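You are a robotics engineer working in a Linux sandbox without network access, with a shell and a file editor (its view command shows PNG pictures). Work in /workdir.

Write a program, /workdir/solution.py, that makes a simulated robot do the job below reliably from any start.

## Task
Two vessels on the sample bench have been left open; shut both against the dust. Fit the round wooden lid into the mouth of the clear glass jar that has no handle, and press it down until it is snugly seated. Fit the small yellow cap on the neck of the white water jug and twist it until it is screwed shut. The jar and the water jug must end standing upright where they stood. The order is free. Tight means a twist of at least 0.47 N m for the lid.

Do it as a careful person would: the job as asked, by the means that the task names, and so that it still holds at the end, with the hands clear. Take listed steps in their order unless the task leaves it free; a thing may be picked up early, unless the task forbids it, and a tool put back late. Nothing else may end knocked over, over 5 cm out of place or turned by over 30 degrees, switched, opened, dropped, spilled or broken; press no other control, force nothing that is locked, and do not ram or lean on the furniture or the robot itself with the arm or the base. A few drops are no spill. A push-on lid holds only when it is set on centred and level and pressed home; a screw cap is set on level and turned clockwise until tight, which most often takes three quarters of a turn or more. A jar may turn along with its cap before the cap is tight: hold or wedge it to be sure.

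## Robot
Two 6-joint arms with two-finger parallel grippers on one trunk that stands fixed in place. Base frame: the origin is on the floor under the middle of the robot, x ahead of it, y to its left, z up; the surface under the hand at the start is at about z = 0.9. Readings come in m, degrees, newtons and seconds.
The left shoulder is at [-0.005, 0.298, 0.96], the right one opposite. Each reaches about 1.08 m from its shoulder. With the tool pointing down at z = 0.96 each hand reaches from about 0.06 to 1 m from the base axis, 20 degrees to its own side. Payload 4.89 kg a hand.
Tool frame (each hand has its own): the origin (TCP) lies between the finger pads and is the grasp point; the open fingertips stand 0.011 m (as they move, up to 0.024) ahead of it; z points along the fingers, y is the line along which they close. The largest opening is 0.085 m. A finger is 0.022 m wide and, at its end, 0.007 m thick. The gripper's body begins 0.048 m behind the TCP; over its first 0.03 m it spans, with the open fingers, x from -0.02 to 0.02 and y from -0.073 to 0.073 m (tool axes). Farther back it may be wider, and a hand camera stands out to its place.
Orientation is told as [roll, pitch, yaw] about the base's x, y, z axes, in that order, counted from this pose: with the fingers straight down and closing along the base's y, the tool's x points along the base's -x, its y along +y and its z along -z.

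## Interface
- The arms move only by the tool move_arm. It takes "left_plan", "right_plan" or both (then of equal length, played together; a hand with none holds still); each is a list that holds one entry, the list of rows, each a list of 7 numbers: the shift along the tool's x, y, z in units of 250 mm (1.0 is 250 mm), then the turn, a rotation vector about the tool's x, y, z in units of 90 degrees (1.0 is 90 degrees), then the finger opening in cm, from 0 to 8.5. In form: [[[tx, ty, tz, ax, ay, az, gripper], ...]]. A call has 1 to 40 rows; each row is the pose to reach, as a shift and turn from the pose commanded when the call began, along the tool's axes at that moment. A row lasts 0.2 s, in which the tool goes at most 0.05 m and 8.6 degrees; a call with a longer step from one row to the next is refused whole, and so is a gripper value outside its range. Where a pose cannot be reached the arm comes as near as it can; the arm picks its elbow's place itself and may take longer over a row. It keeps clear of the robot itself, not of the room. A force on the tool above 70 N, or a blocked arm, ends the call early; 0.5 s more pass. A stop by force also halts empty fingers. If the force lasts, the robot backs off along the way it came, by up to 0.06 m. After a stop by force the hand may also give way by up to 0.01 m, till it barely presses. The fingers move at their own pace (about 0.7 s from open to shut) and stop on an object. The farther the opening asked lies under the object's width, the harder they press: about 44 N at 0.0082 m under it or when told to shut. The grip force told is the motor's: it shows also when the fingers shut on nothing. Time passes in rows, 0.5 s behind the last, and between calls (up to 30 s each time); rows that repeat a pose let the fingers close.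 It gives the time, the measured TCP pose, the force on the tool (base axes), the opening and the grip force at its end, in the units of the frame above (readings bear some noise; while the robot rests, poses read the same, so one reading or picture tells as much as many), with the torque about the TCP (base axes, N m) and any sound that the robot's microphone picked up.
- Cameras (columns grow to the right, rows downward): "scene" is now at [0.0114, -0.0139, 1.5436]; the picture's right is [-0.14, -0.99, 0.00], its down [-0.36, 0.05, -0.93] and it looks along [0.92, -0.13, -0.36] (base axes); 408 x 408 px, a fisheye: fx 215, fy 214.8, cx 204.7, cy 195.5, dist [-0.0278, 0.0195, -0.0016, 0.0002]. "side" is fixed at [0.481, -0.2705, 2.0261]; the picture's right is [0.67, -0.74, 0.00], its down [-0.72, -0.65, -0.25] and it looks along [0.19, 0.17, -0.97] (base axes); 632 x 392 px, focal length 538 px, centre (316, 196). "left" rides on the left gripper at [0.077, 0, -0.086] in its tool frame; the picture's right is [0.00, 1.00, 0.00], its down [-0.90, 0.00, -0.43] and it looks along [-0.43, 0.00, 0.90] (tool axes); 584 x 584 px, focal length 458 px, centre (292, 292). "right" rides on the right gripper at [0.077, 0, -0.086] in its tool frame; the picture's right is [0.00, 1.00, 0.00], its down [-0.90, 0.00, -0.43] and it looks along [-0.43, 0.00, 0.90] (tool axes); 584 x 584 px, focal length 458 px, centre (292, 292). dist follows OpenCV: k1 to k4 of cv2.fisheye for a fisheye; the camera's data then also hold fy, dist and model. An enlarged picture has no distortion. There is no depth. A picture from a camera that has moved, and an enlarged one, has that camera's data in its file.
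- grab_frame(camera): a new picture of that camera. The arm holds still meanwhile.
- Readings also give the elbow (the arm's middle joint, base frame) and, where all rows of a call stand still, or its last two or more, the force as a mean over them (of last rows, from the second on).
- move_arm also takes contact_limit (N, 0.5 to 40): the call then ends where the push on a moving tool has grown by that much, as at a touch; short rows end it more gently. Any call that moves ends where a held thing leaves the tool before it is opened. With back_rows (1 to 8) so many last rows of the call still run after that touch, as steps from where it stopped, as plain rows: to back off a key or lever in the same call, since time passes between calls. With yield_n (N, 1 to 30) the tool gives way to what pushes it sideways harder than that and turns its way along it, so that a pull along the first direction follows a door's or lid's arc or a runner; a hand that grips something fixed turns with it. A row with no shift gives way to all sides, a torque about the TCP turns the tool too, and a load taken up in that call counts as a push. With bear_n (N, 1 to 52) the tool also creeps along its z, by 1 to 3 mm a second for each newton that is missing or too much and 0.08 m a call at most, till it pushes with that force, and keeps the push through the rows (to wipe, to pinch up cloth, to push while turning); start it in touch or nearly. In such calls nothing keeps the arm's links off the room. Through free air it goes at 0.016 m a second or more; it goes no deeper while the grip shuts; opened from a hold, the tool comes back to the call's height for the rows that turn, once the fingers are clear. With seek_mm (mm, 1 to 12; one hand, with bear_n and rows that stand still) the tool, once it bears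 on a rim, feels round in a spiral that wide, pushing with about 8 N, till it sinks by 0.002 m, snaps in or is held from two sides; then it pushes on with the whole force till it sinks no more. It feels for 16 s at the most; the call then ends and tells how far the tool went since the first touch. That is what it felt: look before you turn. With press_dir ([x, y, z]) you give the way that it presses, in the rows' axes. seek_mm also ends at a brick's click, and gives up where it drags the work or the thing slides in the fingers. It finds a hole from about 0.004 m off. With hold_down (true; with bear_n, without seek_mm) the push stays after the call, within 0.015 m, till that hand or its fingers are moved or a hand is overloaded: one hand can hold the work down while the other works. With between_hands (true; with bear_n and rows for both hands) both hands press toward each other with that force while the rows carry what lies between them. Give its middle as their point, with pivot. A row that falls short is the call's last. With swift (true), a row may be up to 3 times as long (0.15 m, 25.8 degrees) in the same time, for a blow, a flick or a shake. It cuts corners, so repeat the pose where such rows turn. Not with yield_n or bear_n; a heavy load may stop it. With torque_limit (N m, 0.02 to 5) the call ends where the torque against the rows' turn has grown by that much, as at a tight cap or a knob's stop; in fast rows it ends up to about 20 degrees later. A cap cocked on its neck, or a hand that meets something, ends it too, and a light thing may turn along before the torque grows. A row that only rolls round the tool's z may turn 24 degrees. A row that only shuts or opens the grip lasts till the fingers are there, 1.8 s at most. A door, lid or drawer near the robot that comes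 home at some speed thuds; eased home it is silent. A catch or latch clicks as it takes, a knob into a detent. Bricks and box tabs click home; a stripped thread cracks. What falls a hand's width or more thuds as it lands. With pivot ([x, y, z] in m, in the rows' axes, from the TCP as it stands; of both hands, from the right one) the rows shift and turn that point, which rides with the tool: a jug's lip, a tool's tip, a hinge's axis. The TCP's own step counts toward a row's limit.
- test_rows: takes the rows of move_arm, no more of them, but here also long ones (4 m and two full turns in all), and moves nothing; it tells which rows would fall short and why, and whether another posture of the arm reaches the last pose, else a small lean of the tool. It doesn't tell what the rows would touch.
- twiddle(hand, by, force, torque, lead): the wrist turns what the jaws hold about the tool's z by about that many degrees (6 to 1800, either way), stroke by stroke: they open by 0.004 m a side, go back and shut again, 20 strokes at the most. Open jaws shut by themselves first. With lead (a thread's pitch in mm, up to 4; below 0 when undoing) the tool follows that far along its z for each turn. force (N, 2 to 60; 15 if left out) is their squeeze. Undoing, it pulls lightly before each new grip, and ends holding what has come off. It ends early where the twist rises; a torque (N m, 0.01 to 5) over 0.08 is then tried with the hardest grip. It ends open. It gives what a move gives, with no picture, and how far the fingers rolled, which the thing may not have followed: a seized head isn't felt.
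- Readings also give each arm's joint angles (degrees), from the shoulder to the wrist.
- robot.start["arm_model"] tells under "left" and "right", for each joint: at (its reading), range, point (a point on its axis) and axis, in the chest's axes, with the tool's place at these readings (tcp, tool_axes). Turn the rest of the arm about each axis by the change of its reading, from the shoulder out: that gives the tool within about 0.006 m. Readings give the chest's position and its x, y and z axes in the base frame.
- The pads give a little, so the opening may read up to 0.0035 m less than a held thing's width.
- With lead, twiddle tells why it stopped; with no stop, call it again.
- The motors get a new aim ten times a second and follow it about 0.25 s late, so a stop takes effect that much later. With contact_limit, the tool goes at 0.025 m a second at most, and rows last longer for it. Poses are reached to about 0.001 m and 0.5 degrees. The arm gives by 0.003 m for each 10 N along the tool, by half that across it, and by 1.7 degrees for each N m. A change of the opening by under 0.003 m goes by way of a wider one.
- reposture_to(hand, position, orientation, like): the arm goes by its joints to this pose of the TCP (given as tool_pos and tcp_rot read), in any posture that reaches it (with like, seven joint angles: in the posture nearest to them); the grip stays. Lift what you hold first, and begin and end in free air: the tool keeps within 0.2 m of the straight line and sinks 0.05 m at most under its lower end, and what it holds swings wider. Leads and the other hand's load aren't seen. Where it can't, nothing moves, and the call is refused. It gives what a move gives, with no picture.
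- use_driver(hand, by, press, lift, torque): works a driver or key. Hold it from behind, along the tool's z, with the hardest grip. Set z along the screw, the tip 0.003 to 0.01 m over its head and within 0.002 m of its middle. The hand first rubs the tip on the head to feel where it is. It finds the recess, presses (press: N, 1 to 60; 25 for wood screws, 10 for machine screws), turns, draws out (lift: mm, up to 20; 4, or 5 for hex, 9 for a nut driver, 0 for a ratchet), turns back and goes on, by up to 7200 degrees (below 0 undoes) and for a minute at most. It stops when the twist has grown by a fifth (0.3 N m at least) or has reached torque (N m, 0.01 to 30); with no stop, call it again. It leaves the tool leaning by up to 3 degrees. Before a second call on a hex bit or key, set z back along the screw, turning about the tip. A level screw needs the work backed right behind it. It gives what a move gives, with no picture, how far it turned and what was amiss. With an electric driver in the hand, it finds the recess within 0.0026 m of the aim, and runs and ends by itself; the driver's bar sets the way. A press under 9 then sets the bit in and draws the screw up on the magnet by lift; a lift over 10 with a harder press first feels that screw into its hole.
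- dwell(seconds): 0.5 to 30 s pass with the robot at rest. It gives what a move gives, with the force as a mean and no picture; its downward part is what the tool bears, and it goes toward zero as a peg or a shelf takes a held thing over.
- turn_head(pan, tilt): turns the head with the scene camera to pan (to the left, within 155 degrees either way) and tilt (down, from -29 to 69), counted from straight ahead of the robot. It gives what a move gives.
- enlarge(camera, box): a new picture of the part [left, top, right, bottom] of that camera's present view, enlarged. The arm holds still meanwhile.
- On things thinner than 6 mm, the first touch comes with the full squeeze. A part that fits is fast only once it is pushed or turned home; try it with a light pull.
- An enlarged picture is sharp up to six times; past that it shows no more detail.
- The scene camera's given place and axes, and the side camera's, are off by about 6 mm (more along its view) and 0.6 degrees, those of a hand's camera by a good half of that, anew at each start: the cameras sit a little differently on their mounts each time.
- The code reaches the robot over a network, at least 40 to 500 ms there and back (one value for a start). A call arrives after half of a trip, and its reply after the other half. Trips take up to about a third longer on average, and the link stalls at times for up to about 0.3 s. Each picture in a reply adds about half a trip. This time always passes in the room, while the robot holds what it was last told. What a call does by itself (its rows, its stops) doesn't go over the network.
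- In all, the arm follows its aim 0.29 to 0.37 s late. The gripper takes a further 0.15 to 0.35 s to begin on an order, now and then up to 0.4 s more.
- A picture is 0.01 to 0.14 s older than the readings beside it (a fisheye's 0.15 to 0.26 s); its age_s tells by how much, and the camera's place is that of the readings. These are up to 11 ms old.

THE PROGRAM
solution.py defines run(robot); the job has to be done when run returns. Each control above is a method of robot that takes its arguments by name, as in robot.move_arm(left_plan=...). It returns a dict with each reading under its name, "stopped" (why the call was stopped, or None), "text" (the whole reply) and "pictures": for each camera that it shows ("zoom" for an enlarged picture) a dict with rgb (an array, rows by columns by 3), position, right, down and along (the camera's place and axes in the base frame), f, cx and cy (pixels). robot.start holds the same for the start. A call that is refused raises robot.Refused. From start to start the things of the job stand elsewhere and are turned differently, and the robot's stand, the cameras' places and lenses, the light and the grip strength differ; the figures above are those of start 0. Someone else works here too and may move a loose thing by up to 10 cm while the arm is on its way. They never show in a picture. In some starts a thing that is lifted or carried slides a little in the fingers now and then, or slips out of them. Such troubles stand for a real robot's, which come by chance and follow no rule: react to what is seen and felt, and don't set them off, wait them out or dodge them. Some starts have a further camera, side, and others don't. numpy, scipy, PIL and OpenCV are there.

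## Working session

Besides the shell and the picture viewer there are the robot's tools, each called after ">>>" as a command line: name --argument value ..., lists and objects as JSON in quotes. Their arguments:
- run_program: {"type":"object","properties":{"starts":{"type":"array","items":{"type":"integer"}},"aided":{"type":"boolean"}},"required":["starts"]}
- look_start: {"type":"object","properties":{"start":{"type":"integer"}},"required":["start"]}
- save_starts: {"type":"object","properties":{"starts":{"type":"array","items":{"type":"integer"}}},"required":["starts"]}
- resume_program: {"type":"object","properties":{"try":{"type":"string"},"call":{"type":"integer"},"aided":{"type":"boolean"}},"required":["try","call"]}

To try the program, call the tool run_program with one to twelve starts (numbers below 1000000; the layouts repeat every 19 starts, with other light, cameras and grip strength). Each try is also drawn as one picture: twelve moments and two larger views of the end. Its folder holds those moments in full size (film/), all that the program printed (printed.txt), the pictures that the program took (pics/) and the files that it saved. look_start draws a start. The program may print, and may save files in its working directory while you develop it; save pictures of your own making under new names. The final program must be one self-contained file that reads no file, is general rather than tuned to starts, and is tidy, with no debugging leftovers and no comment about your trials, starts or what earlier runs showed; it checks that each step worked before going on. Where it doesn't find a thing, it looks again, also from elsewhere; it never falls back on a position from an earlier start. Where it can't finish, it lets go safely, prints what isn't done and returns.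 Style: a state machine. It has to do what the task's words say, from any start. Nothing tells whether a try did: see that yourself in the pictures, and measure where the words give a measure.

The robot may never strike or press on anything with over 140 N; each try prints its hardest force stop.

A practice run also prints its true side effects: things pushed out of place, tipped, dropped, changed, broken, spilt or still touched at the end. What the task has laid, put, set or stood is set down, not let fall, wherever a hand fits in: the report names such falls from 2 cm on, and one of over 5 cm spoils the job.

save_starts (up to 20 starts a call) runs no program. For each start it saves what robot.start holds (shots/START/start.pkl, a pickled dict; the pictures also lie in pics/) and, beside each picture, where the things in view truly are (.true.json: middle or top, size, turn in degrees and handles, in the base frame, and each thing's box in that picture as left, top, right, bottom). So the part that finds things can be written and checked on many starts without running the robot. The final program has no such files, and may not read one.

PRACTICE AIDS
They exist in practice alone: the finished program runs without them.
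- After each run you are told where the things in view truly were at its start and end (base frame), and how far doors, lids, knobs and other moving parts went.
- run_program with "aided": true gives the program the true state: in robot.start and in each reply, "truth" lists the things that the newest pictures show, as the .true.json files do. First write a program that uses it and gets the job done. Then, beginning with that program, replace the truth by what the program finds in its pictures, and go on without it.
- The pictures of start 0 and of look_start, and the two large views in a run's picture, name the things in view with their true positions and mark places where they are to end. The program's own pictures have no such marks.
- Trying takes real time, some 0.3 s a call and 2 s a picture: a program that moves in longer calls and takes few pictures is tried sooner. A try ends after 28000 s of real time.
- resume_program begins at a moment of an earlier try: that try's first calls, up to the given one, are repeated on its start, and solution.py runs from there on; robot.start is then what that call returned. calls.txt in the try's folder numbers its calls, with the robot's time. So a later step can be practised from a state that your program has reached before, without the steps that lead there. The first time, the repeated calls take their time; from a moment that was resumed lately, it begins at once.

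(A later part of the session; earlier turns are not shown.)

View /workdir/runs/017_start0/film.png

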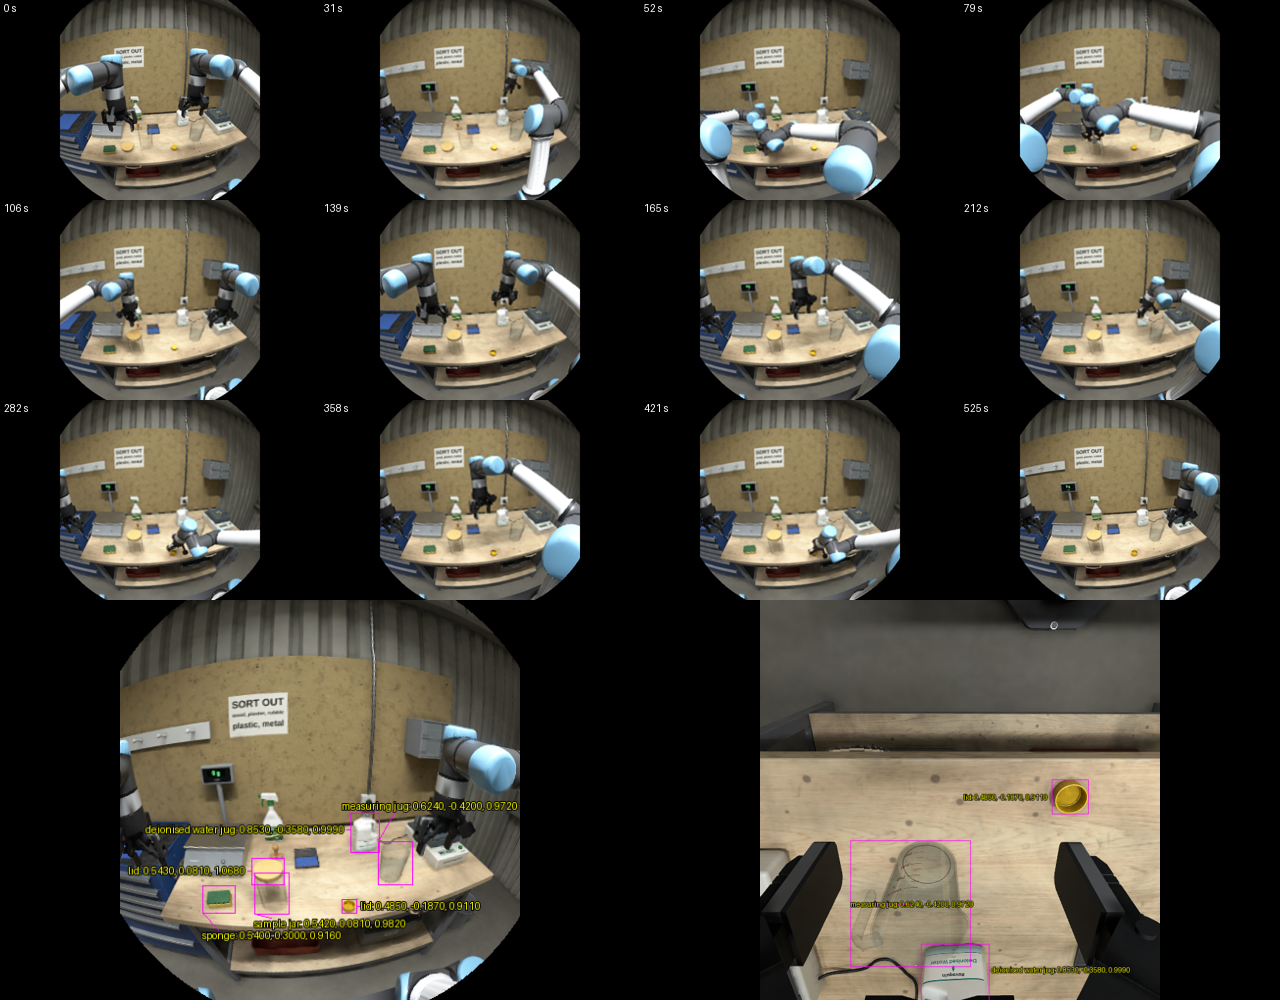

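```bash
cd /workdir && cut -c1-230 runs/017_start2/log.txt | awk '/^== reach_for_lid #14/,/^== survey #22/' ; cut -c1-200 runs/017_start2/log.txt | awk '/^== reach_for_cap #141/,/^== survey #204/'
```

```text
== reach_for_lid #14
  #15 t37 L [0.6125, 0.2363, 1.1616] [-0.3, -10.6, -151.2] F[0.5, 0.0, -0.4] T[0.0, -0.04, -0.01] w0.05 g0.1 R [0.5418, 0.1627, 1.1614] [-0.1, -11.9, 14.7] F[-0.5, 0.3, 1.1] T[-0.03, -0.03, 0.01] w0.0504 g0.1 
  #16 t38 L [0.645, 0.2206, 1.1513] [-0.2, -12.0, -170.2] F[0.2, 0.2, -0.2] T[0.01, 0.02, -0.02] w0.05 g0.1 R [0.5139, 0.1991, 1.1509] [-0.1, -11.9, 10.0] F[0.3, 0.0, 0.5] T[0.02, -0.01, -0.01] w0.0504 g0.1 
  #17 look left jar [0.533, 0.007, 0.982] y80.0 t0 jug [0.821, -0.095, 0.999] y-164.0 t0 lid [0.58, 0.21, 0.913] y90.0 t0 cap [0.54, -0.15, 0.911] y90.0 t0
  #18 look right jar [0.533, 0.007, 0.982] y80.0 t0 jug [0.821, -0.095, 0.999] y-164.0 t0 lid [0.58, 0.21, 0.913] y90.0 t0 cap [0.54, -0.15, 0.911] y90.0 t0
   search lid_colour 0.908 [0.58 0.21] 0.60
   spot lid moved 0.6 err [-0.2  0.1]
== grasp_lid #18
  #19 t45 L [0.6453, 0.2221, 0.9954] [-0.2, -12.0, -170.0] F[-0.2, -0.3, 0.3] T[0.02, -0.01, 0.01] w0.05 g0.1 R [0.5138, 0.1993, 0.9964] [-0.1, -11.9, 10.0] F[-0.8, 0.2, -0.7] T[-0.02, -0.01, 0.0] w0.0504 g0.0 
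  #20 look left jar [0.533, 0.007, 0.982] y80.0 t0 jug [0.821, -0.095, 0.999] y-164.0 t0 lid [0.58, 0.21, 0.913] y90.0 t0 cap [0.54, -0.15, 0.911] y90.0 t0
  #21 look right jar [0.533, 0.007, 0.982] y80.0 t0 jug [0.821, -0.095, 0.999] y-164.0 t0 lid [0.58, 0.21, 0.913] y90.0 t0 cap [0.54, -0.15, 0.911] y90.0 t0
   search lid_colour 0.908 [0.5821 0.2093] 0.34

TROUBLE the lid was not seen near its place
== let_go #21
  #22 t48 L [0.6444, 0.2219, 1.1703] [-0.2, -11.8, -170.1] F[-0.6, 0.5, -0.3] T[0.03, -0.01, 0.01] w0.05 g0.1 R [0.5143, 0.1987, 1.1695] [-0.1, -11.9, 10.0] F[-0.7, 0.6, -0.7] T[0.01, -0.02, 0.0] w0.0504 g0.0 
== survey #22
== reach_for_cap #141
  #142 t294 L [0.3599, 0.3592, 1.2401] [-0.3, -0.2, 0.0] F[0.3, 0.4, -0.4] T[-0.02, 0.01, 0.0] w0.0852 g0.0 
  #143 t296 R [0.5508, -0.1452, 1.1883] [-0.1, 10.2, 29.4] F[-0.4, 0.2, -0.8] T[0.04, -0.04, -0.01] w0.0852 g0.0 
  #144 look right jar [0.533, 0.007, 0.982] y80.0 t0 jug [0.821, -0.095, 0.999] y-164.0 t0 lid [0.534, 0.007, 1.068] y90.0 t0 cap [0.54, -0.15, 0.911] y90.0 t0
   search yellow 0.900 [ 0.54   -0.1507] 0.81
   spot cap moved 0.3 err [-0.2 -0.6]
== grasp_cap #144
  #145 t300 R [0.5364, -0.1483, 1.1708] [0.0, -20.4, -45.0] F[0.6, -0.6, 0.3] T[0.0, -0.03, -0.01] w0.0645 g0.1 
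  #146 t308 R [0.5362, -0.1474, 0.9749] [0.2, -19.9, -45.0] F[0.1, 0.4, -0.1] T[-0.03, 0.03, -0.01] w0.0645 g0.0 
  #147 look right jar [0.533, 0.007, 0.982] y80.0 t0 jug [0.821, -0.095, 0.999] y-164.0 t0 cap [0.54, -0.15, 0.911] y90.0 t0 lid [0.534, 0.007, 1.068] y90.0 t0
   search yellow 0.900 [ 0.5387 -0.15  ] 0.59
   spot cap moved 1.9 err [-1.6  0.7]
  #148 t310 R [0.5348, -0.1463, 0.9519] [0.2, -19.9, -45.0] F[0.4, -0.2, -0.6] T[-0.01, -0.03, 0.02] w0.0645 g0.1 
  #149 t313 R [0.5345, -0.1461, 0.9271] [-0.1, -20.0, -45.1] F[0.2, 0.0, 0.5] T[0.01, -0.01, 0.04] w0.0645 g0.0 
  #150 t315 R [0.5346, -0.146, 0.9263] [-0.1, -20.0, -45.1] F[-0.4, 0.1, -0.1] T[0.02, 0.05, -0.01] w0.0472 g27.0 
  #151 t317 R [0.5355, -0.1452, 1.1698] [-0.2, -19.9, -45.1] F[0.7, -0.2, -0.9] T[0.03, 0.03, 0.02] w0.0472 g26.9 
== hover_cap #151
  #152 t320 R [0.8165, -0.0977, 1.1686] [-0.4, -20.1, 23.0] F[0.9, -0.1, 0.0] T[-0.03, 0.01, -0.01] w0.0472 g26.5 
  #153 look right jar [0.533, 0.007, 0.982] y80.0 t0 jug [0.821, -0.095, 0.999] y-164.0 t0 cap [0.822, -0.095, 1.153] y157.0 t0 lid [0.534, 0.007, 1.068] y90.0 t0
   search hollow 1.086 [ 0.8193 -0.0957] 0.91
   spot jug moved 0.1 err [-0.1 -0.6]
  #154 t322 R [0.8158, -0.0957, 1.1478] [-0.1, -19.9, 8.0] F[0.4, 0.4, 0.3] T[0.02, 0.02, -0.02] w0.0472 g26.9 
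  #155 look right jar [0.533, 0.007, 0.982] y80.0 t0 jug [0.821, -0.095, 0.999] y-164.0 t0 cap [0.822, -0.095, 1.133] y143.0 t0 lid [0.534, 0.007, 1.068] y90.0 t0
   search hollow 1.086 [ 0.8193 -0.0967] 0.88
   spot jug moved 0.7 err [-0.8 -0.7]
  #156 t325 R [0.819, -0.1006, 1.1424] [0.3, -20.1, 77.9] F[-0.2, 0.4, 0.8] T[-0.01, -0.01, -0.04] w0.0472 g27.5 
  #157 look right jar [0.533, 0.007, 0.982] y80.0 t0 jug [0.821, -0.095, 0.999] y-164.0 t0 cap [0.821, -0.094, 1.128] y-147.0 t0 lid [0.534, 0.007, 1.068] y90.0 t0
   search hollow 1.086 [ 0.8223 -0.0957] 0.72
   spot jug moved 1.3 err [ 0.2 -1.5]
== set_cap #157
  #158 t326 R [0.82, -0.1007, 1.1311] [0.2, -20.1, 77.8] F[0.5, -0.6, -0.4] T[-0.01, 0.01, 0.0] w0.0472 g26.2 
  #159 t330 R [0.8197, -0.1009, 1.1087] [0.1, -20.1, 77.9] F[-1.8, 0.7, -0.2] T[-0.05, -0.1, 0.01] w0.0472 g26.5 ['stopped in row 16 (right hand): the force on the tool changed by as much as was asked
== run_cap_down #159
  #160 t332 R [0.8192, -0.101, 1.1086] [-0.2, -20.2, 78.0] F[-0.1, 0.1, 11.4] T[-0.01, 0.05, 0.04] w0.0472 g26.7 
  #161 t335 R [0.8163, -0.0997, 1.1088] [-0.3, -20.3, 50.8] F[-4.4, -0.6, 12.5] T[0.03, 0.06, 0.04] w0.0472 g26.2 
  #162 t337 R [0.8144, -0.0971, 1.1085] [-0.4, -20.6, 23.2] F[0.8, 2.6, 14.6] T[-0.03, -0.04, 0.07] w0.0472 g27.0 
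  #163 t340 R [0.8134, -0.0939, 1.1083] [-0.1, -20.8, -4.4] F[1.1, 3.8, 11.5] T[-0.05, -0.03, 0.06] w0.0472 g26.9 
  #164 t342 R [0.8145, -0.0907, 1.108] [0.0, -20.8, -31.9] F[3.5, 2.8, 14.9] T[-0.32, 0.17, 0.11] w0.0472 g27.1 
  #165 t344 R [0.8149, -0.0907, 1.1081] [-0.3, -20.5, -31.9] F[-2.6, 0.3, 4.0] T[-0.33, 0.12, 0.02] w0.0472 g26.6 
  #166 t345 R [0.8154, -0.091, 1.1082] [-0.8, -20.3, -31.7] F[-0.8, -0.7, 0.5] T[-0.45, 0.31, 0.04] w0.0472 g26.6 
  #167 t347 R [0.816, -0.0907, 1.1079] [-0.1, -20.4, -31.9] F[-0.4, 0.6, 0.1] T[0.0, 0.01, -0.01] w0.0644 g0.0 
  #168 t351 R [0.818, -0.0982, 1.1085] [-0.6, -20.4, 78.0] F[0.0, 0.2, -0.5] T[-0.01, 0.02, -0.01] w0.0644 g0.0 
  #169 t353 R [0.819, -0.0985, 1.1086] [-0.5, -20.5, 78.2] F[3.5, 0.0, 1.9] T[-0.03, 0.0, -0.03] w0.0472 g26.7 
  #170 t355 R [0.8196, -0.0986, 1.1085] [-0.4, -20.6, 78.3] F[2.7, 0.2, 13.2] T[-0.08, 0.26, 0.05] w0.0472 g27.0 
  #171 t357 R [0.8177, -0.0977, 1.1082] [-0.1, -20.9, 50.7] F[-2.3, -0.7, 12.5] T[0.07, 0.2, 0.01] w0.0472 g26.9 
  #172 t360 R [0.8163, -0.0955, 1.1083] [-0.2, -20.6, 23.2] F[0.5, -2.4, 12.2] T[0.18, 0.04, -0.04] w0.0472 g26.2 
  #173 t362 R [0.8161, -0.0938, 1.1078] [0.1, -20.7, -4.4] F[2.1, -0.9, 13.6] T[-0.02, -0.05, 0.06] w0.0472 g26.9 
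  #174 t365 R [0.8169, -0.0917, 1.1075] [0.1, -20.5, -32.0] F[-2.0, -1.9, 13.9] T[0.06, -0.11, 0.02] w0.0466 g26.4 
  #175 t366 R [0.817, -0.0917, 1.1076] [-0.1, -20.3, -31.8] F[0.1, -1.0, 2.6] T[0.06, -0.08, 0.06] w0.0466 g26.4 
  #176 t368 R [0.8171, -0.0917, 1.1067] [-0.2, -20.3, -31.8] F[0.5, -0.2, 0.3] T[-0.01, 0.02, -0.01] w0.0641 g0.2 
  #177 t369 R [0.8168, -0.0914, 1.1573] [-0.2, -20.3, -31.8] F[0.0, -1.1, -0.6] T[0.0, -0.01, 0.0] w0.0641 g0.1 
== tighten_cap #177
  #178 t370 R [0.817, -0.0924, 1.1701] [-0.2, -20.3, -31.8] F[-0.4, 0.1, -0.5] T[-0.01, 0.06, 0.0] w0.0641 g0.0 
  #179 t372 R [0.8167, -0.094, 1.1744] [0.0, -34.9, -22.0] F[0.5, 0.6, 0.0] T[-0.03, 0.02, -0.01] w0.0337 g0.1 
  #180 look right jar [0.533, 0.007, 0.982] y80.0 t0 jug [0.821, -0.094, 0.999] y-165.0 t0 cap [0.821, -0.094, 1.091] y-8.0 t0 lid [0.534, 0.007, 1.068] y90.0 t0
  #181 t375 R [0.8171, -0.0994, 1.1656] [-0.2, -35.1, 47.9] F[0.6, 0.8, 0.1] T[-0.02, 0.0, -0.01] w0.0337 g0.1 
  #182 look right jar [0.533, 0.007, 0.982] y80.0 t0 jug [0.821, -0.094, 0.999] y-165.0 t0 cap [0.821, -0.094, 1.091] y-8.0 t0 lid [0.534, 0.007, 1.068] y90.0 t0
   search yellow 1.081 [ 0.8214 -0.095 ] 0.47
   spot jug moved 1.4 err [-1.4 -1. ]
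  #183 t377 R [0.8168, -0.0986, 1.1379] [-0.1, -35.0, 47.8] F[-0.1, -0.4, 0.2] T[-0.02, 0.04, -0.02] w0.0337 g0.0 
  #184 t379 R [0.817, -0.0985, 1.1272] [0.3, -34.7, 48.1] F[-0.2, 0.1, 1.2] T[0.0, -0.03, 0.02] w0.0337 g0.1 ['stopped in row 10 (right hand): the force on the tool changed by as much as was asked; th
  #185 t381 R [0.8167, -0.0986, 1.1267] [0.0, -35.1, 48.2] F[0.6, 0.4, 10.2] T[0.04, -0.04, -0.01] w0.0337 g0.0 
   twist -0.01
  #186 t383 R [0.8164, -0.0985, 1.1264] [-0.3, -35.7, 48.4] F[-0.1, 0.4, 25.6] T[0.18, -0.07, -0.05] w0.0355 g3.4 
   twist -0.05
  #187 t385 R [0.816, -0.0984, 1.126] [-0.6, -36.5, 48.6] F[1.7, 1.6, 42.2] T[0.25, -0.13, -0.11] w0.0367 g6.0 
   twist -0.11
  #188 t386 R [0.8158, -0.0979, 1.1257] [-0.8, -36.9, 48.7] F[-0.8, 2.3, 51.2] T[0.24, -0.1, -0.07] w0.038 g8.5 
   twist -0.08
  #189 t388 R [0.8148, -0.0974, 1.1254] [-1.1, -37.4, 43.5] F[0.2, 0.6, 54.2] T[0.07, -0.26, 0.01] w0.0385 g9.7 
   twist 0.01
  #190 t390 R [0.8145, -0.0966, 1.1254] [-1.1, -37.5, 37.0] F[1.0, 0.5, 52.9] T[-0.04, -0.35, 0.05] w0.0385 g10.2 
   twist 0.05
  #191 t391 R [0.8142, -0.0957, 1.1253] [-1.3, -37.5, 31.1] F[-0.1, 1.6, 52.8] T[-0.01, -0.3, 0.04] w0.0385 g9.6 
   twist 0.03
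  #192 t393 R [0.814, -0.095, 1.1252] [-1.3, -37.8, 24.9] F[0.3, 1.8, 53.8] T[-0.11, -0.35, 0.11] w0.0385 g10.2 
   twist 0.10
  #193 t395 R [0.8138, -0.0937, 1.1248] [-1.7, -37.8, 19.0] F[2.3, 1.1, 55.9] T[-0.23, -0.36, 0.27] w0.0392 g13.1 
   twist 0.27
  #194 t396 R [0.8139, -0.0932, 1.1247] [-1.9, -37.7, 16.7] F[1.0, 0.3, 54.6] T[-0.17, -0.37, 0.34] w0.0396 g13.6 
   twist 0.34
  #195 t398 R [0.8141, -0.0925, 1.1245] [-2.3, -37.6, 14.3] F[1.6, 0.2, 55.9] T[-0.25, -0.36, 0.42] w0.0404 g15.4 
   twist 0.42
  #196 t399 R [0.8144, -0.092, 1.1242] [-2.8, -37.7, 11.8] F[-0.4, 0.6, 52.9] T[-0.3, -0.3, 0.45] w0.0406 g16.8 
   twist 0.45
  #197 t401 R [0.8154, -0.0916, 1.1244] [-3.3, -37.7, 9.3] F[2.0, -0.8, 55.2] T[-0.55, -0.37, 0.39] w0.0406 g16.0 
   twist 0.39
  #198 t402 R [0.8164, -0.0914, 1.1239] [-3.9, -37.7, 6.9] F[1.3, -0.9, 55.6] T[-0.66, -0.39, 0.34] w0.04 g14.0 
   twist 0.34
  #199 t404 R [0.8166, -0.0922, 1.1246] [-3.4, -36.8, 6.3] F[-0.2, -1.4, 40.0] T[-0.41, -0.22, 0.24] w0.0389 g10.1 
  #200 t406 R [0.8169, -0.0926, 1.125] [-3.1, -36.1, 6.0] F[0.5, -2.0, 25.0] T[-0.25, -0.13, 0.15] w0.0375 g7.4 
  #201 t408 R [0.8174, -0.0933, 1.1258] [-2.6, -35.2, 5.6] F[-0.7, -1.6, 11.3] T[-0.03, 0.0, 0.05] w0.0357 g3.0 
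  #202 t409 R [0.8178, -0.0931, 1.1259] [-2.4, -34.8, 5.5] F[0.1, 0.3, 0.5] T[0.0, -0.01, 0.0] w0.0493 g0.4 ['stopped in row 5 (right hand): the held thing left the tool; the commanded pose is now the
   #202 stopped in row 5 (right hand): the held thing left the tool; the commanded pose is now the measured one
  #203 t410 R [0.8173, -0.0931, 1.1583] [-2.4, -34.8, 5.5] F[0.1, 0.5, 0.7] T[0.03, -0.01, 0.01] w0.0345 g0.0 

TROUBLE the cap's twist came to only 0.45 N m
== let_go #203
  #204 t411 R [0.8175, -0.0933, 1.1703] [-2.4, -34.9, 5.5] F[-0.1, 0.0, 0.7] T[0.01, -0.02, 0.01] w0.0345 g0.1 
== survey #204
```

```bash
cd /workdir && ls dev/ && for r in 009_start2 010_start2 011_start2; do echo "=== $r"; cut -c1-200 runs/$r/printed.txt | tail -45; done
```

```text
c1.py
c2.py
c3.py
c4.py
c5.py
c6.py
c7.py
cache.py
cal.pkl
data.py
e1.py
e10.py
e11.py
e2.py
e3.py
e4.py
e5.py
e6.py
e7.py
e8.py
e9.py
hook.py
lib0.py
mont.py
vis.py
=== 009_start2
      truth deionised water jug [0.821, -0.095, 0.999] -164.0 0 [0.9, 1.098]
   err  [([-0.7, 0.1, -0.3], [-0.1, -0.1, 0.1]), ([-0.6, -0.2, -0.7], [-0.1, 0.1, 0.1])]
STOP stopped in row 17 (right hand): the force on the tool changed by as much as was asked; the commanded pose now lies on the row's line, as far along as the tool got
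touch t 43.0 [0.8185, -0.0998, 1.1086] [0.0, -19.9, 70.1] F [-0.5, 0.3, 0.2] T [0.02, -0.1, 0.0] w 0.0478 26.5 ["stopped in row 17 (right hand): the force on the tool changed by as much as was asked; 
      jug [0.82, -0.095, 0.999] -164.0 0 cap [0.82, -0.095, 1.093] 140.0 0 rel 56
load t 44.7 [0.8191, -0.0992, 1.1086] [0.1, -19.8, 70.1] F [-2.5, -2.6, 3.4] T [-0.01, 0.04, -0.01] w 0.0478 26.8 
turn t 48.5 [0.8172, -0.0933, 1.108] [-0.3, -20.0, -10.1] F [1.3, 0.7, 5.0] T [-0.33, 0.06, 0.07] w 0.0478 26.2 
      jug [0.822, -0.094, 0.999] -169.0 1 cap [0.822, -0.095, 1.093] 60.0 1 rel 131
open t 51.3 [0.8171, -0.0944, 1.1081] [0.1, -19.8, -10.2] F [-0.7, 0.2, -0.2] T [0.0, -0.01, 0.0] w 0.0608 0.1 
shut t 56.4 [0.82, -0.0987, 1.108] [-0.1, -20.5, 70.0] F [-0.4, 0.1, -0.1] T [-0.02, 0.0, -0.01] w 0.0477 27.0 
load t 58.1 [0.82, -0.0988, 1.108] [-0.1, -20.6, 70.1] F [0.9, 0.4, 3.7] T [0.02, 0.02, 0.02] w 0.0477 26.5 
turn t 62.0 [0.8165, -0.0924, 1.1072] [0.2, -20.3, -9.9] F [-2.3, 1.5, 3.0] T [0.09, -0.01, 0.06] w 0.0477 26.8 
      jug [0.823, -0.093, 0.999] -170.0 0 cap [0.823, -0.093, 1.092] -20.0 0 rel 210
open t 64.8 [0.8165, -0.0936, 1.1073] [0.0, -19.8, -9.9] F [0.0, -0.2, -0.1] T [0.01, 0.01, -0.02] w 0.061 0.0 
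shut t 69.9 [0.8203, -0.0991, 1.1076] [0.1, -20.4, 70.1] F [0.1, -0.1, -0.8] T [0.0, 0.01, 0.01] w 0.0476 27.2 
load t 71.4 [0.8203, -0.099, 1.1076] [0.0, -20.4, 70.1] F [0.3, -2.2, 3.2] T [-0.01, 0.04, 0.02] w 0.0476 26.6 
turn t 74.8 [0.8166, -0.0935, 1.1069] [0.2, -20.2, -0.1] F [-2.8, 2.8, 5.8] T [-0.05, -0.07, -0.01] w 0.0476 26.8 
      jug [0.823, -0.093, 0.999] -170.0 0 cap [0.824, -0.093, 1.091] -90.0 1 rel 280
load t 76.5 [0.8165, -0.0931, 1.1068] [0.1, -20.3, -0.1] F [-1.6, 2.8, 10.7] T [-0.1, -0.04, 0.01] w 0.0476 26.6 
      jug [0.823, -0.092, 0.999] -171.0 0 cap [0.824, -0.093, 1.091] -91.0 0 rel 280
load t 78.3 [0.8166, -0.093, 1.1068] [0.1, -20.3, -0.2] F [-5.5, 2.6, 16.7] T [-0.06, 0.05, -0.02] w 0.0476 26.5 
      jug [0.823, -0.092, 0.999] -171.0 0 cap [0.824, -0.093, 1.091] -90.0 0 rel 279
load t 80.2 [0.8166, -0.0924, 1.1067] [0.3, -20.6, -0.2] F [-7.5, 3.3, 22.3] T [-0.08, 0.05, -0.01] w 0.0476 26.9 
      jug [0.824, -0.092, 0.999] -170.0 0 cap [0.824, -0.092, 1.091] -90.0 0 rel 280
turn t 82.1 [0.8162, -0.0919, 1.1065] [0.4, -21.0, -6.1] F [-5.3, 4.0, 21.5] T [-0.01, 0.05, 0.03] w 0.0476 27.3 
      jug [0.823, -0.092, 0.999] -171.0 0 cap [0.823, -0.092, 1.091] -96.0 0 rel 285
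turn t 83.9 [0.8167, -0.0917, 1.1066] [0.6, -20.7, -12.2] F [-3.9, 2.4, 21.1] T [-0.01, -0.09, 0.05] w 0.0476 26.9 
      jug [0.824, -0.093, 0.999] -171.0 0 cap [0.824, -0.093, 1.091] -102.0 0 rel 291
turn t 85.8 [0.8171, -0.0914, 1.1067] [0.6, -20.6, -18.1] F [-4.4, 4.9, 22.9] T [-0.09, -0.08, 0.05] w 0.0476 26.5 
      jug [0.824, -0.093, 0.999] -171.0 0 cap [0.824, -0.094, 1.091] -108.0 1 rel 297
turn t 87.6 [0.8188, -0.091, 1.1065] [0.6, -20.8, -24.1] F [1.0, 4.5, 23.0] T [-0.14, -0.1, 0.16] w 0.0476 26.3 
      jug [0.825, -0.093, 0.999] -174.0 0 cap [0.825, -0.094, 1.091] -114.0 1 rel 300
turn t 89.5 [0.8201, -0.0926, 1.1061] [0.7, -21.1, -29.9] F [6.2, 1.2, 23.6] T [-0.24, -0.05, 0.19] w 0.0476 26.6 
      jug [0.826, -0.096, 0.999] -179.0 0 cap [0.826, -0.096, 1.091] -120.0 0 rel 301
turn t 91.3 [0.8197, -0.0934, 1.1061] [0.8, -21.0, -35.8] F [5.1, -1.8, 22.0] T [-0.28, -0.15, 0.16] w 0.0476 26.7 
      jug [0.826, -0.097, 0.999] 179.0 0 cap [0.826, -0.097, 1.091] -126.0 0 rel 305
turn t 93.2 [0.8199, -0.0933, 1.1061] [1.0, -21.0, -42.0] F [0.4, -1.6, 22.8] T [-0.17, -0.23, 0.37] w 0.0476 26.3 
      jug [0.825, -0.098, 0.999] 177.0 0 cap [0.825, -0.098, 1.091] -132.0 0 rel 309
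turn t 95.0 [0.8198, -0.0926, 1.1057] [1.0, -20.8, -47.8] F [-0.6, -1.5, 21.6] T [-0.16, -0.2, 0.3] w 0.0476 26.4 
      jug [0.825, -0.098, 0.999] 172.0 0 cap [0.825, -0.098, 1.091] -137.0 0 rel 309
unload t 97.9 [0.8198, -0.0917, 1.106] [0.7, -20.2, -48.3] F [0.2, -0.6, 1.0] T [0.13, -0.35, 0.01] w 0.0476 26.4 
      jug [0.824, -0.097, 0.999] 171.0 0 cap [0.824, -0.097, 1.091] -137.0 0 rel 308
open t 99.6 [0.8185, -0.0913, 1.1069] [0.3, -19.9, -48.1] F [0.0, -0.5, 0.2] T [0.0, 0.02, 0.03] w 0.0607 0.0 
      jug [0.824, -0.098, 0.999] 171.0 0 cap [0.824, -0.098, 1.091] -138.0 0 rel 309
      jug [0.824, -0.098, 0.999] 171.0 0 cap [0.824, -0.098, 1.091] -138.0 0 rel 309
=== 010_start2
F20 turn0 t 109.0 [0.818, -0.0996, 1.1074] [-0.3, -20.5, 35.3] F [1.1, 0.4, 18.5] T [0.01, -0.03, 0.05] w 0.0476 26.3 
      M [-0.14  0.29  0.05]
      jug [0.823, -0.096, 0.999] 173.0 0 cap [0.823, -0.096, 1.091] -136.0 0 rel 309
F40 turn0 t 111.1 [0.8183, -0.0995, 1.1018] [-0.5, -21.0, 35.4] F [-0.6, -0.5, 26.9] T [0.09, -0.13, 0.08] w 0.0476 26.7 
      M [ 0.1  -0.12  0.08]
      jug [0.823, -0.096, 0.999] 173.0 0 cap [0.823, -0.096, 1.091] -136.0 0 rel 309
F55 turn0 t 113.3 [0.8178, -0.1001, 1.0907] [-1.0, -21.3, 35.6] F [1.3, -0.7, 36.1] T [-0.07, -0.24, 0.12] w 0.0476 26.0 
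      M [-0.08  0.2   0.13]
      jug [0.823, -0.096, 0.999] 173.0 0 cap [0.823, -0.096, 1.091] -136.0 0 rel 309
F55 turn0 t 115.4 [0.8178, -0.1002, 1.09] [-1.5, -21.9, 35.7] F [-0.4, 1.3, 52.1] T [-0.21, -0.34, 0.03] w 0.0476 26.5 
      M [-0.68 -0.15  0.02]
      jug [0.823, -0.096, 0.999] 173.0 0 cap [0.823, -0.096, 1.091] -136.0 0 rel 309
F55 turn5 t 117.5 [0.8162, -0.1007, 1.0888] [-0.9, -22.0, 31.0] F [-4.7, -3.2, 52.2] T [0.05, -0.2, 0.33] w 0.0476 27.0 
      M [ 0.41 -0.73  0.33]
      jug [0.823, -0.096, 0.999] 173.0 0 cap [0.823, -0.096, 1.091] -136.0 0 rel 309
F55 turn5 t 119.5 [0.8143, -0.1007, 1.0876] [-0.3, -22.2, 26.0] F [-7.9, -3.5, 53.1] T [0.25, -0.16, 0.43] w 0.048 26.8 
      M [ 0.66 -1.18  0.42]
      jug [0.823, -0.096, 0.999] 172.0 0 cap [0.823, -0.096, 1.091] -137.0 0 rel 309
F55 turn5 t 121.6 [0.8122, -0.1006, 1.0864] [0.0, -22.3, 20.9] F [-3.5, -1.9, 52.4] T [0.31, -0.08, 0.43] w 0.0485 27.1 
      M [ 0.42 -0.17  0.43]
      jug [0.823, -0.096, 0.999] 172.0 0 cap [0.823, -0.096, 1.091] -137.0 0 rel 309
F55 turn5 t 123.7 [0.8096, -0.1001, 1.0852] [0.4, -22.3, 15.1] F [-5.8, -2.4, 51.9] T [0.33, -0.17, 0.24] w 0.0485 27.0 
      M [ 0.56 -0.55  0.25]
      jug [0.823, -0.096, 0.999] 172.0 0 cap [0.823, -0.096, 1.091] -137.0 0 rel 309
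F55 turn5 t 125.7 [0.8079, -0.0992, 1.0838] [0.6, -22.3, 10.3] F [-7.1, -1.3, 52.6] T [0.42, -0.16, 0.27] w 0.0489 26.4 
      M [ 0.49 -0.67  0.27]
      jug [0.823, -0.096, 0.999] 172.0 0 cap [0.823, -0.096, 1.091] -137.0 0 rel 309
F55 turn5 t 127.8 [0.8064, -0.0982, 1.081] [0.2, -22.4, 5.4] F [-0.7, -0.6, 49.7] T [-0.03, -0.35, 0.22] w 0.051 27.0 
      M [-0.03  0.35  0.23]
      jug [0.823, -0.096, 0.999] 172.0 0 cap [0.823, -0.096, 1.091] -137.0 0 rel 309
F55 turn5 t 129.9 [0.8051, -0.097, 1.0788] [0.5, -22.3, 0.6] F [-8.6, -2.1, 49.9] T [0.27, -0.41, 0.39] w 0.0524 26.7 
      M [ 0.6  -1.05  0.42]
      jug [0.824, -0.096, 0.999] 171.0 0 cap [0.824, -0.096, 1.091] -138.0 0 rel 309
F55 turn5 t 131.9 [0.8032, -0.0953, 1.0768] [0.8, -22.9, -4.6] F [-4.8, 0.3, 52.1] T [0.11, -0.68, 0.46] w 0.0534 26.9 
      M [ 0.09 -0.5   0.46]
      jug [0.824, -0.096, 0.999] 171.0 0 cap [0.824, -0.096, 1.091] -138.0 0 rel 309
F30 turn0 t 134.2 [0.8034, -0.0952, 1.0769] [0.8, -22.0, -4.7] F [-1.1, 0.6, 32.4] T [0.24, -0.58, 0.35] w 0.0534 26.4 
      M [ 0.16 -0.14  0.34]
      jug [0.824, -0.096, 0.999] 171.0 0 cap [0.824, -0.096, 1.091] -138.0 0 rel 309
F5 turn0 t 136.5 [0.8037, -0.095, 1.0776] [0.4, -20.5, -5.0] F [0.5, 2.2, 10.6] T [0.16, -0.19, 0.12] w 0.0527 27.3 
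      M [-0.22  0.1   0.08]
      jug [0.824, -0.096, 0.999] 171.0 0 cap [0.824, -0.096, 1.091] -138.0 0 rel 309
open t 139.3 [0.8032, -0.0943, 1.0801] [0.3, -20.7, -4.9] F [0.6, -0.6, -0.2] T [-0.01, -0.02, 0.0] w 0.0604 0.2 
      jug [0.824, -0.096, 0.999] 171.0 0 cap [0.824, -0.096, 1.091] -138.0 0 rel 309
      jug [0.824, -0.096, 0.999] 171.0 0 cap [0.824, -0.096, 1.091] -138.0 0 rel 309
=== 011_start2
      jug [0.823, -0.096, 0.999] 173.0 0 cap [0.823, -0.096, 1.091] -136.0 0 rel 309
F45 turn0 t 114.7 [0.8227, -0.0937, 1.1251] [-0.9, -21.0, 50.2] F [-0.2, 1.3, 39.2] T [-0.09, -0.01, -0.29] w 0.0416 9.0 
      M [-0.29 -0.04 -0.29]
      jug [0.823, -0.096, 0.999] 173.0 0 cap [0.823, -0.096, 1.091] -136.0 0 rel 309
F55 turn0 t 116.5 [0.8224, -0.0938, 1.1247] [-1.3, -21.4, 50.3] F [-0.2, 1.6, 53.8] T [-0.15, -0.05, -0.29] w 0.0442 14.5 
      M [-0.39 -0.06 -0.29]
      jug [0.823, -0.096, 0.999] 173.0 0 cap [0.823, -0.096, 1.091] -136.0 0 rel 309
F55 turn0 t 118.2 [0.8223, -0.0937, 1.1246] [-1.3, -21.4, 50.3] F [1.1, 1.6, 54.0] T [-0.2, -0.06, -0.33] w 0.0442 14.6 
      M [-0.44  0.22 -0.33]
      jug [0.823, -0.096, 0.999] 173.0 0 cap [0.823, -0.096, 1.091] -136.0 0 rel 309
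F55 turn5 t 120.2 [0.8217, -0.0924, 1.1242] [-2.1, -21.2, 46.9] F [-2.4, 0.5, 55.3] T [-0.5, -0.34, 0.55] w 0.0448 16.0 
      M [-0.41 -0.81  0.56]
      jug [0.823, -0.096, 0.999] 173.0 0 cap [0.823, -0.096, 1.091] -139.0 0 rel 312
F55 turn5 t 122.3 [0.8221, -0.0924, 1.1242] [-2.1, -21.5, 42.1] F [0.0, 1.7, 52.6] T [-0.52, -0.37, 0.65] w 0.0444 15.9 
      M [-0.71 -0.32  0.65]
      jug [0.823, -0.096, 0.999] 173.0 0 cap [0.823, -0.096, 1.091] -143.0 0 rel 316
F55 turn5 t 124.4 [0.8238, -0.0919, 1.1239] [-2.5, -21.9, 36.8] F [4.0, 1.8, 54.6] T [-0.64, -0.46, 0.44] w 0.0439 13.8 
      M [-0.82  0.39  0.43]
      jug [0.823, -0.096, 0.999] 173.0 0 cap [0.823, -0.096, 1.09] -144.0 0 rel 317
F55 turn5 t 126.4 [0.8265, -0.0924, 1.1236] [-2.4, -22.1, 31.8] F [8.6, 0.5, 53.3] T [-0.73, -0.52, 0.41] w 0.0451 14.7 
      M [-0.65  1.22  0.38]
      jug [0.823, -0.096, 0.999] 173.0 0 cap [0.823, -0.096, 1.09] -144.0 0 rel 317
F55 turn5 t 128.5 [0.8302, -0.0943, 1.1227] [-1.7, -21.9, 26.0] F [9.6, -3.7, 53.9] T [-0.65, -0.34, 0.26] w 0.0468 17.6 
      M [0.27 1.41 0.22]
      jug [0.823, -0.096, 0.999] 173.0 0 cap [0.823, -0.096, 1.09] -144.0 0 rel 317
F55 turn5 t 130.5 [0.8326, -0.0932, 1.0979] [-0.2, -20.2, 20.2] F [5.0, 1.3, 16.0] T [-0.02, 0.22, -0.03] w 0.0879 3.7 
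      M [-0.23  1.06 -0.03]
      jug [0.818, -0.096, 1.001] 172.0 3 cap [0.814, -0.096, 1.092] -144.0 3 rel 316
F55 turn5 t 133.0 [0.8356, -0.0951, 1.0925] [0.1, -20.4, 15.5] F [11.0, 0.7, 40.2] T [-0.16, 0.61, 0.15] w 0.0879 0.0 
      M [-0.26  2.22  0.15]
      jug [0.82, -0.098, 1.0] 170.0 2 cap [0.817, -0.098, 1.092] -147.0 2 rel 317
F55 turn5 t 135.1 [0.8389, -0.0999, 1.0873] [0.4, -20.2, 10.4] F [9.3, -9.4, 42.6] T [0.01, 0.8, 0.22] w 0.0879 0.1 
      M [1.6  1.86 0.11]
      jug [0.818, -0.1, 1.0] 165.0 1 cap [0.817, -0.099, 1.091] -151.0 1 rel 316
F55 turn5 t 137.1 [0.8406, -0.1038, 1.0785] [1.0, -19.7, 5.1] F [7.4, -8.4, 37.7] T [0.47, 0.92, 0.25] w 0.0879 0.1 
      M [1.68 1.58 0.16]
      jug [0.816, -0.1, 1.0] 161.0 1 cap [0.816, -0.099, 1.091] -155.0 1 rel 316
F30 turn0 t 139.0 [0.8415, -0.1043, 1.0783] [1.0, -19.9, 5.0] F [2.6, -5.3, 31.4] T [0.54, 0.6, 0.14] w 0.0879 0.0 
      M [1.22 0.48 0.06]
      jug [0.816, -0.1, 0.999] 161.0 1 cap [0.816, -0.1, 1.091] -155.0 1 rel 316
F5 turn0 t 141.4 [0.8412, -0.1051, 1.0812] [0.3, -19.8, 5.1] F [-3.4, -2.4, 14.9] T [0.2, 0.19, 0.06] w 0.0877 0.1 
      M [ 0.5  -0.7  -0.01]
      jug [0.816, -0.1, 0.999] 161.0 1 cap [0.817, -0.099, 1.091] -155.0 1 rel 316
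STOP stopped in row 3 (right hand): the held thing left the tool; the commanded pose is now the measured one
      jug [0.816, -0.102, 0.999] 161.0 0 cap [0.816, -0.102, 1.091] -155.0 0 rel 316
```

```bash
cd /workdir && cut -c1-170 runs/012_start2/printed.txt | grep -v "^      M" | tail -48; cat dev/e9.py | head -60; tail -5 runs/017_start2/calls.txt; sed -n 180,186p runs/017_start2/calls.txt | cut -c1-200
```

```text
F55 turn-4 [ 1.3  3.  55.7] roll -0.63 twist -0.19 w 0.034 11.1 [4.3 3.9 6.7] [8.5, -37.1, 53.6]       jug [0.823, -0.096, 0.999] 173.0 0 cap [0.823, -0.096, 1.091] -137.
F55 turn3 [-2.4 -0.2 55.3] roll -0.42 twist 0.34 w 0.0334 10.8 [4.  3.5 6.6] [10.0, -36.7, 50.7]       jug [0.823, -0.096, 0.999] 173.0 0 cap [0.823, -0.096, 1.091] -137.
F55 turn3 [ 0.  -1.1 52.5] roll -0.42 twist 0.35 w 0.0334 10.4 [3.2 2.9 6.4] [11.2, -36.8, 47.0]       jug [0.823, -0.096, 0.999] 173.0 0 cap [0.823, -0.096, 1.091] -137.
F55 turn3 [ 0.5 -0.6 52.5] roll -0.53 twist 0.30 w 0.0338 11.1 [2.8 2.5 5.7] [13.0, -36.4, 42.9]       jug [0.823, -0.096, 0.999] 173.0 0 cap [0.823, -0.096, 1.091] -137.
F55 turn3 [-2.5 -4.2 56.1] roll -0.58 twist 0.28 w 0.0346 11.9 [2.2 2.1 5.3] [14.6, -36.2, 39.3]       jug [0.823, -0.096, 0.999] 173.0 0 cap [0.823, -0.096, 1.091] -137.
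F55 turn3 [-3.4 -1.9 54. ] roll -0.60 twist 0.22 w 0.0349 11.1 [1.5 1.5 4.7] [16.7, -36.0, 34.9]       jug [0.823, -0.096, 0.999] 173.0 0 cap [0.823, -0.096, 1.091] -137.
F55 turn3 [-1.1 -2.4 54.6] roll -0.63 twist 0.16 w 0.0349 11.1 [1.  1.2 4.5] [18.6, -35.6, 30.7]       jug [0.823, -0.096, 0.999] 173.0 0 cap [0.823, -0.096, 1.091] -137.
F55 turn3 [-1.7  0.4 53.9] roll -0.63 twist 0.16 w 0.0352 11.9 [0.  1.  3.8] [21.0, -35.2, 26.4]       jug [0.823, -0.096, 0.999] 173.0 0 cap [0.823, -0.096, 1.091] -137.
F55 turn3 [-2.2 -3.3 54.2] roll -0.64 twist 0.17 w 0.0352 11.9 [-0.5  0.5  3.5] [23.0, -34.9, 22.4]       jug [0.823, -0.096, 0.999] 173.0 0 cap [0.823, -0.096, 1.091] -1
F55 turn3 [-4.3  0.6 53.7] roll -0.63 twist 0.08 w 0.0356 11.2 [-1.3  0.4  3. ] [25.4, -34.5, 18.1]       jug [0.823, -0.096, 0.999] 173.0 0 cap [0.823, -0.096, 1.091] -1
F55 turn3 [-1.4 -1.  53.1] roll -0.61 twist 0.14 w 0.0353 10.1 [-2.2  0.2  2.7] [27.0, -33.8, 14.1]       jug [0.823, -0.096, 0.999] 173.0 0 cap [0.823, -0.096, 1.091] -1
F55 turn3 [-1.9  0.2 55.4] roll -0.56 twist -0.01 w 0.0357 14.6 [-2.9  0.3  2.6] [28.6, -33.5, 10.1]       jug [0.823, -0.096, 0.999] 173.0 0 cap [0.823, -0.096, 1.091] -
F0 turn0 [-2.4  0.2  4.6] roll -0.00 twist 0.01 w 0.0312 0.6 [-3.4  0.8  4.2] [29.2, -31.0, 9.8]       jug [0.823, -0.096, 0.999] 173.0 0 cap [0.823, -0.096, 1.091] -137.
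STOP stopped in row 1 (right hand): the held thing left the tool; the commanded pose is now the measured one
      truth lid [0.823, -0.096, 1.091] -137.0 0 [1.08, 1.102]
STOP stopped in row 9 (right hand): the force on the tool changed by as much as was asked; the commanded pose now lies on the row's line, as far along as the tool got
===== 35 0.034
F55 turn-4 [ 0.9  1.3 56.5] roll -0.19 twist -0.11 w 0.0388 12.6 [ 1.6 -0.5  8.5] [1.4, -37.1, 58.3]       jug [0.823, -0.096, 0.999] 173.0 0 cap [0.823, -0.096, 1.091] -
F55 turn3 [-2.6 -1.2 54.2] roll 0.06 twist 0.06 w 0.0394 14.8 [ 2.  -0.3  8.6] [2.3, -36.9, 55.3]       jug [0.823, -0.096, 0.999] 173.0 0 cap [0.823, -0.096, 1.091] -118
F55 turn3 [-0.5 -1.6 54.5] roll 0.00 twist 0.06 w 0.0394 13.9 [ 2.  -0.4  8.6] [2.1, -36.9, 52.3]       jug [0.823, -0.096, 0.999] 173.0 0 cap [0.823, -0.096, 1.091] -121
F55 turn3 [ 3.2  0.  55.4] roll -0.05 twist 0.07 w 0.0387 12.5 [ 1.6 -0.5  8.5] [1.6, -37.2, 49.4]       jug [0.823, -0.096, 0.999] 173.0 0 cap [0.823, -0.096, 1.091] -12
F55 turn3 [ 0.   1.8 53.7] roll 0.09 twist 0.16 w 0.0387 13.1 [ 1.8 -0.7  8.5] [1.9, -37.1, 46.4]       jug [0.823, -0.096, 0.999] 173.0 0 cap [0.823, -0.096, 1.091] -126
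F55 turn3 [-2.3 -0.7 55.6] roll 0.05 twist 0.26 w 0.0393 12.8 [ 1.8 -0.7  8.4] [2.0, -36.9, 43.6]       jug [0.823, -0.096, 0.999] 173.0 0 cap [0.823, -0.096, 1.091] -129
F55 turn3 [ 0.3 -2.2 54.2] roll 0.13 twist 0.36 w 0.0388 12.2 [ 1.5 -0.8  8.3] [1.9, -37.2, 40.8]       jug [0.823, -0.096, 0.999] 173.0 0 cap [0.823, -0.096, 1.091] -132
F55 turn3 [ 1.2  1.3 56.2] roll 0.08 twist 0.37 w 0.0383 11.3 [ 1.4 -0.9  8.4] [1.5, -37.5, 38.4]       jug [0.823, -0.096, 0.999] 173.0 0 cap [0.823, -0.096, 1.091] -134
F55 turn3 [-3.6 -0.4 53.7] roll 0.03 twist 0.51 w 0.0379 10.9 [ 1.3 -1.   8.5] [1.5, -37.2, 35.4]       jug [0.823, -0.096, 0.999] 173.0 0 cap [0.823, -0.096, 1.091] -137
F55 turn3 [-0.2 -0.4 53.9] roll 0.15 twist 0.56 w 0.0377 9.9 [ 1.2 -1.   8.6] [1.5, -37.8, 32.5]       jug [0.823, -0.096, 0.999] 172.0 0 cap [0.823, -0.096, 1.091] -140.
F55 turn3 [ 1.7  1.7 56.2] roll 0.21 twist 0.62 w 0.0377 9.4 [ 0.7 -0.4  8.5] [0.8, -37.7, 30.2]       jug [0.823, -0.096, 0.999] 172.0 0 cap [0.823, -0.096, 1.091] -142.
F55 turn3 [-1.2  1.5 53.9] roll 0.23 twist 0.51 w 0.038 10.0 [0.9 0.6 8.6] [0.1, -37.8, 27.2]       jug [0.823, -0.096, 0.999] 172.0 0 cap [0.823, -0.096, 1.091] -143.0 0
STOP stopped in row 6 (right hand): the held thing left the tool; the commanded pose is now the measured one
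F0 turn0 [-0.5  1.   0.5] roll 0.07 twist 0.01 w 0.0337 0.1 [ 1.6 -0.4 10.3] [-0.3, -35.0, 26.5]       jug [0.823, -0.096, 0.999] 172.0 0 cap [0.823, -0.096, 1.091] -143.
      truth lid [0.823, -0.096, 1.091] -143.0 0 [1.08, 1.102]
STOP stopped in row 10 (right hand): the force on the tool changed by as much as was asked; the commanded pose now lies on the row's line, as far along as the tool got
===== 20 0.022
F55 turn-4 [ 0.1  1.5 54.6] roll -0.16 twist -0.37 w 0.0269 10.3 [1.2 3.1 8.1] [-0.6, -21.3, 58.6]       jug [0.823, -0.096, 0.999] 173.0 0 cap [0.823, -0.096, 1.091] -14
F55 turn3 [-1.   1.  56.4] roll 0.18 twist 0.37 w 0.0272 10.9 [1.  3.4 8. ] [-0.6, -21.4, 57.2]       jug [0.823, -0.096, 0.999] 173.0 0 cap [0.823, -0.096, 1.091] -142.0
F55 turn3 [-0.6  0.7 53.5] roll 0.14 twist 0.29 w 0.0268 9.9 [1.7 3.7 8. ] [-1.1, -21.8, 54.0]       jug [0.823, -0.096, 0.999] 173.0 0 cap [0.823, -0.096, 1.091] -142.0 
F55 turn3 [ 0.1  1.9 53.3] roll 0.21 twist 0.28 w 0.0272 10.6 [1.9 4.2 7.6] [-1.6, -21.6, 51.2]       jug [0.823, -0.096, 0.999] 173.0 0 cap [0.823, -0.096, 1.091] -142.0
F55 turn3 [ 2.7  1.8 54. ] roll 0.32 twist 0.25 w 0.0272 10.5 [1.9 4.6 7.8] [-2.4, -21.6, 48.4]       jug [0.823, -0.096, 0.999] 173.0 0 cap [0.823, -0.096, 1.091] -142.0
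F55 turn3 [-0.3 -1.  55.4] roll 0.35 twist 0.16 w 0.0276 10.7 [2.6 5.  7.6] [-3.3, -21.9, 45.5]       jug [0.823, -0.096, 0.999] 172.0 0 cap [0.823, -0.096, 1.091] -142.0
F55 turn3 [ 3.3  3.  53.3] roll 0.37 twist 0.23 w 0.0276 10.6 [3.1 5.1 7.5] [-4.0, -22.1, 43.1]       jug [0.823, -0.096, 0.999] 172.0 0 cap [0.823, -0.096, 1.091] -143.0
F55 turn3 [ 2.3  2.1 53.7] roll 0.44 twist 0.20 w 0.0276 10.7 [3.5 5.4 6.9] [-5.4, -22.0, 40.3]       jug [0.823, -0.096, 0.999] 172.0 0 cap [0.823, -0.096, 1.091] -143.0
F55 turn3 [ 2.4 -1.1 53.2] roll 0.41 twist 0.15 w 0.0282 10.8 [4.6 5.6 6.7] [-6.4, -22.2, 37.5]       jug [0.823, -0.096, 0.999] 172.0 0 cap [0.823, -0.096, 1.091] -143.0
F55 turn3 [ 3.7 -1.1 55.8] roll 0.39 twist 0.18 w 0.0283 11.5 [5.3 5.4 6.3] [-7.6, -22.3, 35.1]       jug [0.823, -0.096, 0.999] 172.0 0 cap [0.823, -0.096, 1.091] -143.0
F55 turn3 [ 4.  -1.4 53.9] roll 0.38 twist 0.12 w 0.0288 11.6 [5.9 4.9 6.1] [-8.4, -21.9, 32.4]       jug [0.823, -0.096, 0.999] 172.0 0 cap [0.823, -0.096, 1.091] -143.0
F55 turn3 [ 3.4 -0.6 55.1] roll 0.33 twist -0.07 w 0.0288 12.5 [7.4 3.8 5.7] [-9.6, -22.3, 29.4]       jug [0.823, -0.096, 0.999] 172.0 0 cap [0.823, -0.096, 1.091] -143.
F0 turn0 [-1.  -0.3  6.9] roll -0.02 twist -0.02 w 0.0239 0.0 [7.  4.1 7.6] [-9.5, -20.3, 29.5]       jug [0.823, -0.096, 0.999] 172.0 0 cap [0.823, -0.096, 1.091] -143.0
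STOP stopped in row 1 (right hand): the held thing left the tool; the commanded pose is now the measured one
def top(c,z,yaw,t,w):
    R=rpy(0,-t,yaw)
    return np.array([c[0],c[1],z])-R@np.array([0.011,0,tip(w)]),R,w*100
def run(robot):
    b=Bot(robot); b.grip['right']=6; ly=0
    for T,W in ((20,0.028),(35,0.028),(35,0.034),(20,0.022)):
        jug=see(robot,'lid',0.048,'right'); Y=35
        b.go(right=top(jug,1.15,Y,T,W),extra=2); b.sync(); b.go(right=top(jug,1.11,Y,T,W),step=0.01); b.sync(); b.go(right=top(jug,1.107,Y,T,W),step=0.01)
        r=b.go(right=top(jug,1.09,Y,T,W),step=0.001,contact_limit=3); print('=====',T,W)
        ct=np.array([0.011,0,tip(W)])
        def wrench():
            pm,Rm=b.pose('right'); f=np.array(b.last['right_contact_force']); t=np.array(b.last['right_ft_torque'])
            u=np.cross([0,0,1],Rm[:,1]); u/=np.linalg.norm(u)
            return f,t+np.cross(-Rm@ct,f),u,pm+Rm@ct
        def step(F,turn,show=True):
            p,R=b.cmd['right']; f,m,u,_=wrench()
            c=p+R@ct+(f-[0,0,F])*[0.0003,0.0003,0.0005]
            R=Rot.from_rotvec(u*(m@u)*2.5-np.array([0,0,turn]),degrees=True).as_matrix()@R
            r=b.go(right=(c-R@ct,R,W*100),step=0.004,turn=2,extra=3)
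            f,m,u,c=wrench()
            if show:
                print('F%d turn%d'%(F,turn),f,'roll %.2f twist %.2f'%(m@u,m[2]),'w',r['right_width'],r['right_grip_force'],np.round((c-jug)*1000,1),r['right_tcp_rot'],end=' '); both(robot,'right')
            return m[2]
        for F in (15,30,45,55): step(F,0,False)
        for k in range(ly): step(55,-4,k==ly-1)
        ly=6
        for k in range(11):
            if step(55,3)>0.75: break
        for F in (35,15,0): step(F,0,F==0)
        b.go(right=(b.cmd['right'][0]+[0,0,0.04],b.cmd['right'][1],W*100))
353 822.3 s move_arm
354 822.4 s grab_frame
355 825.2 s move_arm
356 825.3 s grab_frame
357 829.5 s move_arm
180 371.7 s grab_frame
181 374.6 s move_arm
182 374.8 s grab_frame
183 376.7 s move_arm
184 379.2 s move_arm
185 380.9 s move_arm
186 382.8 s move_arm
```

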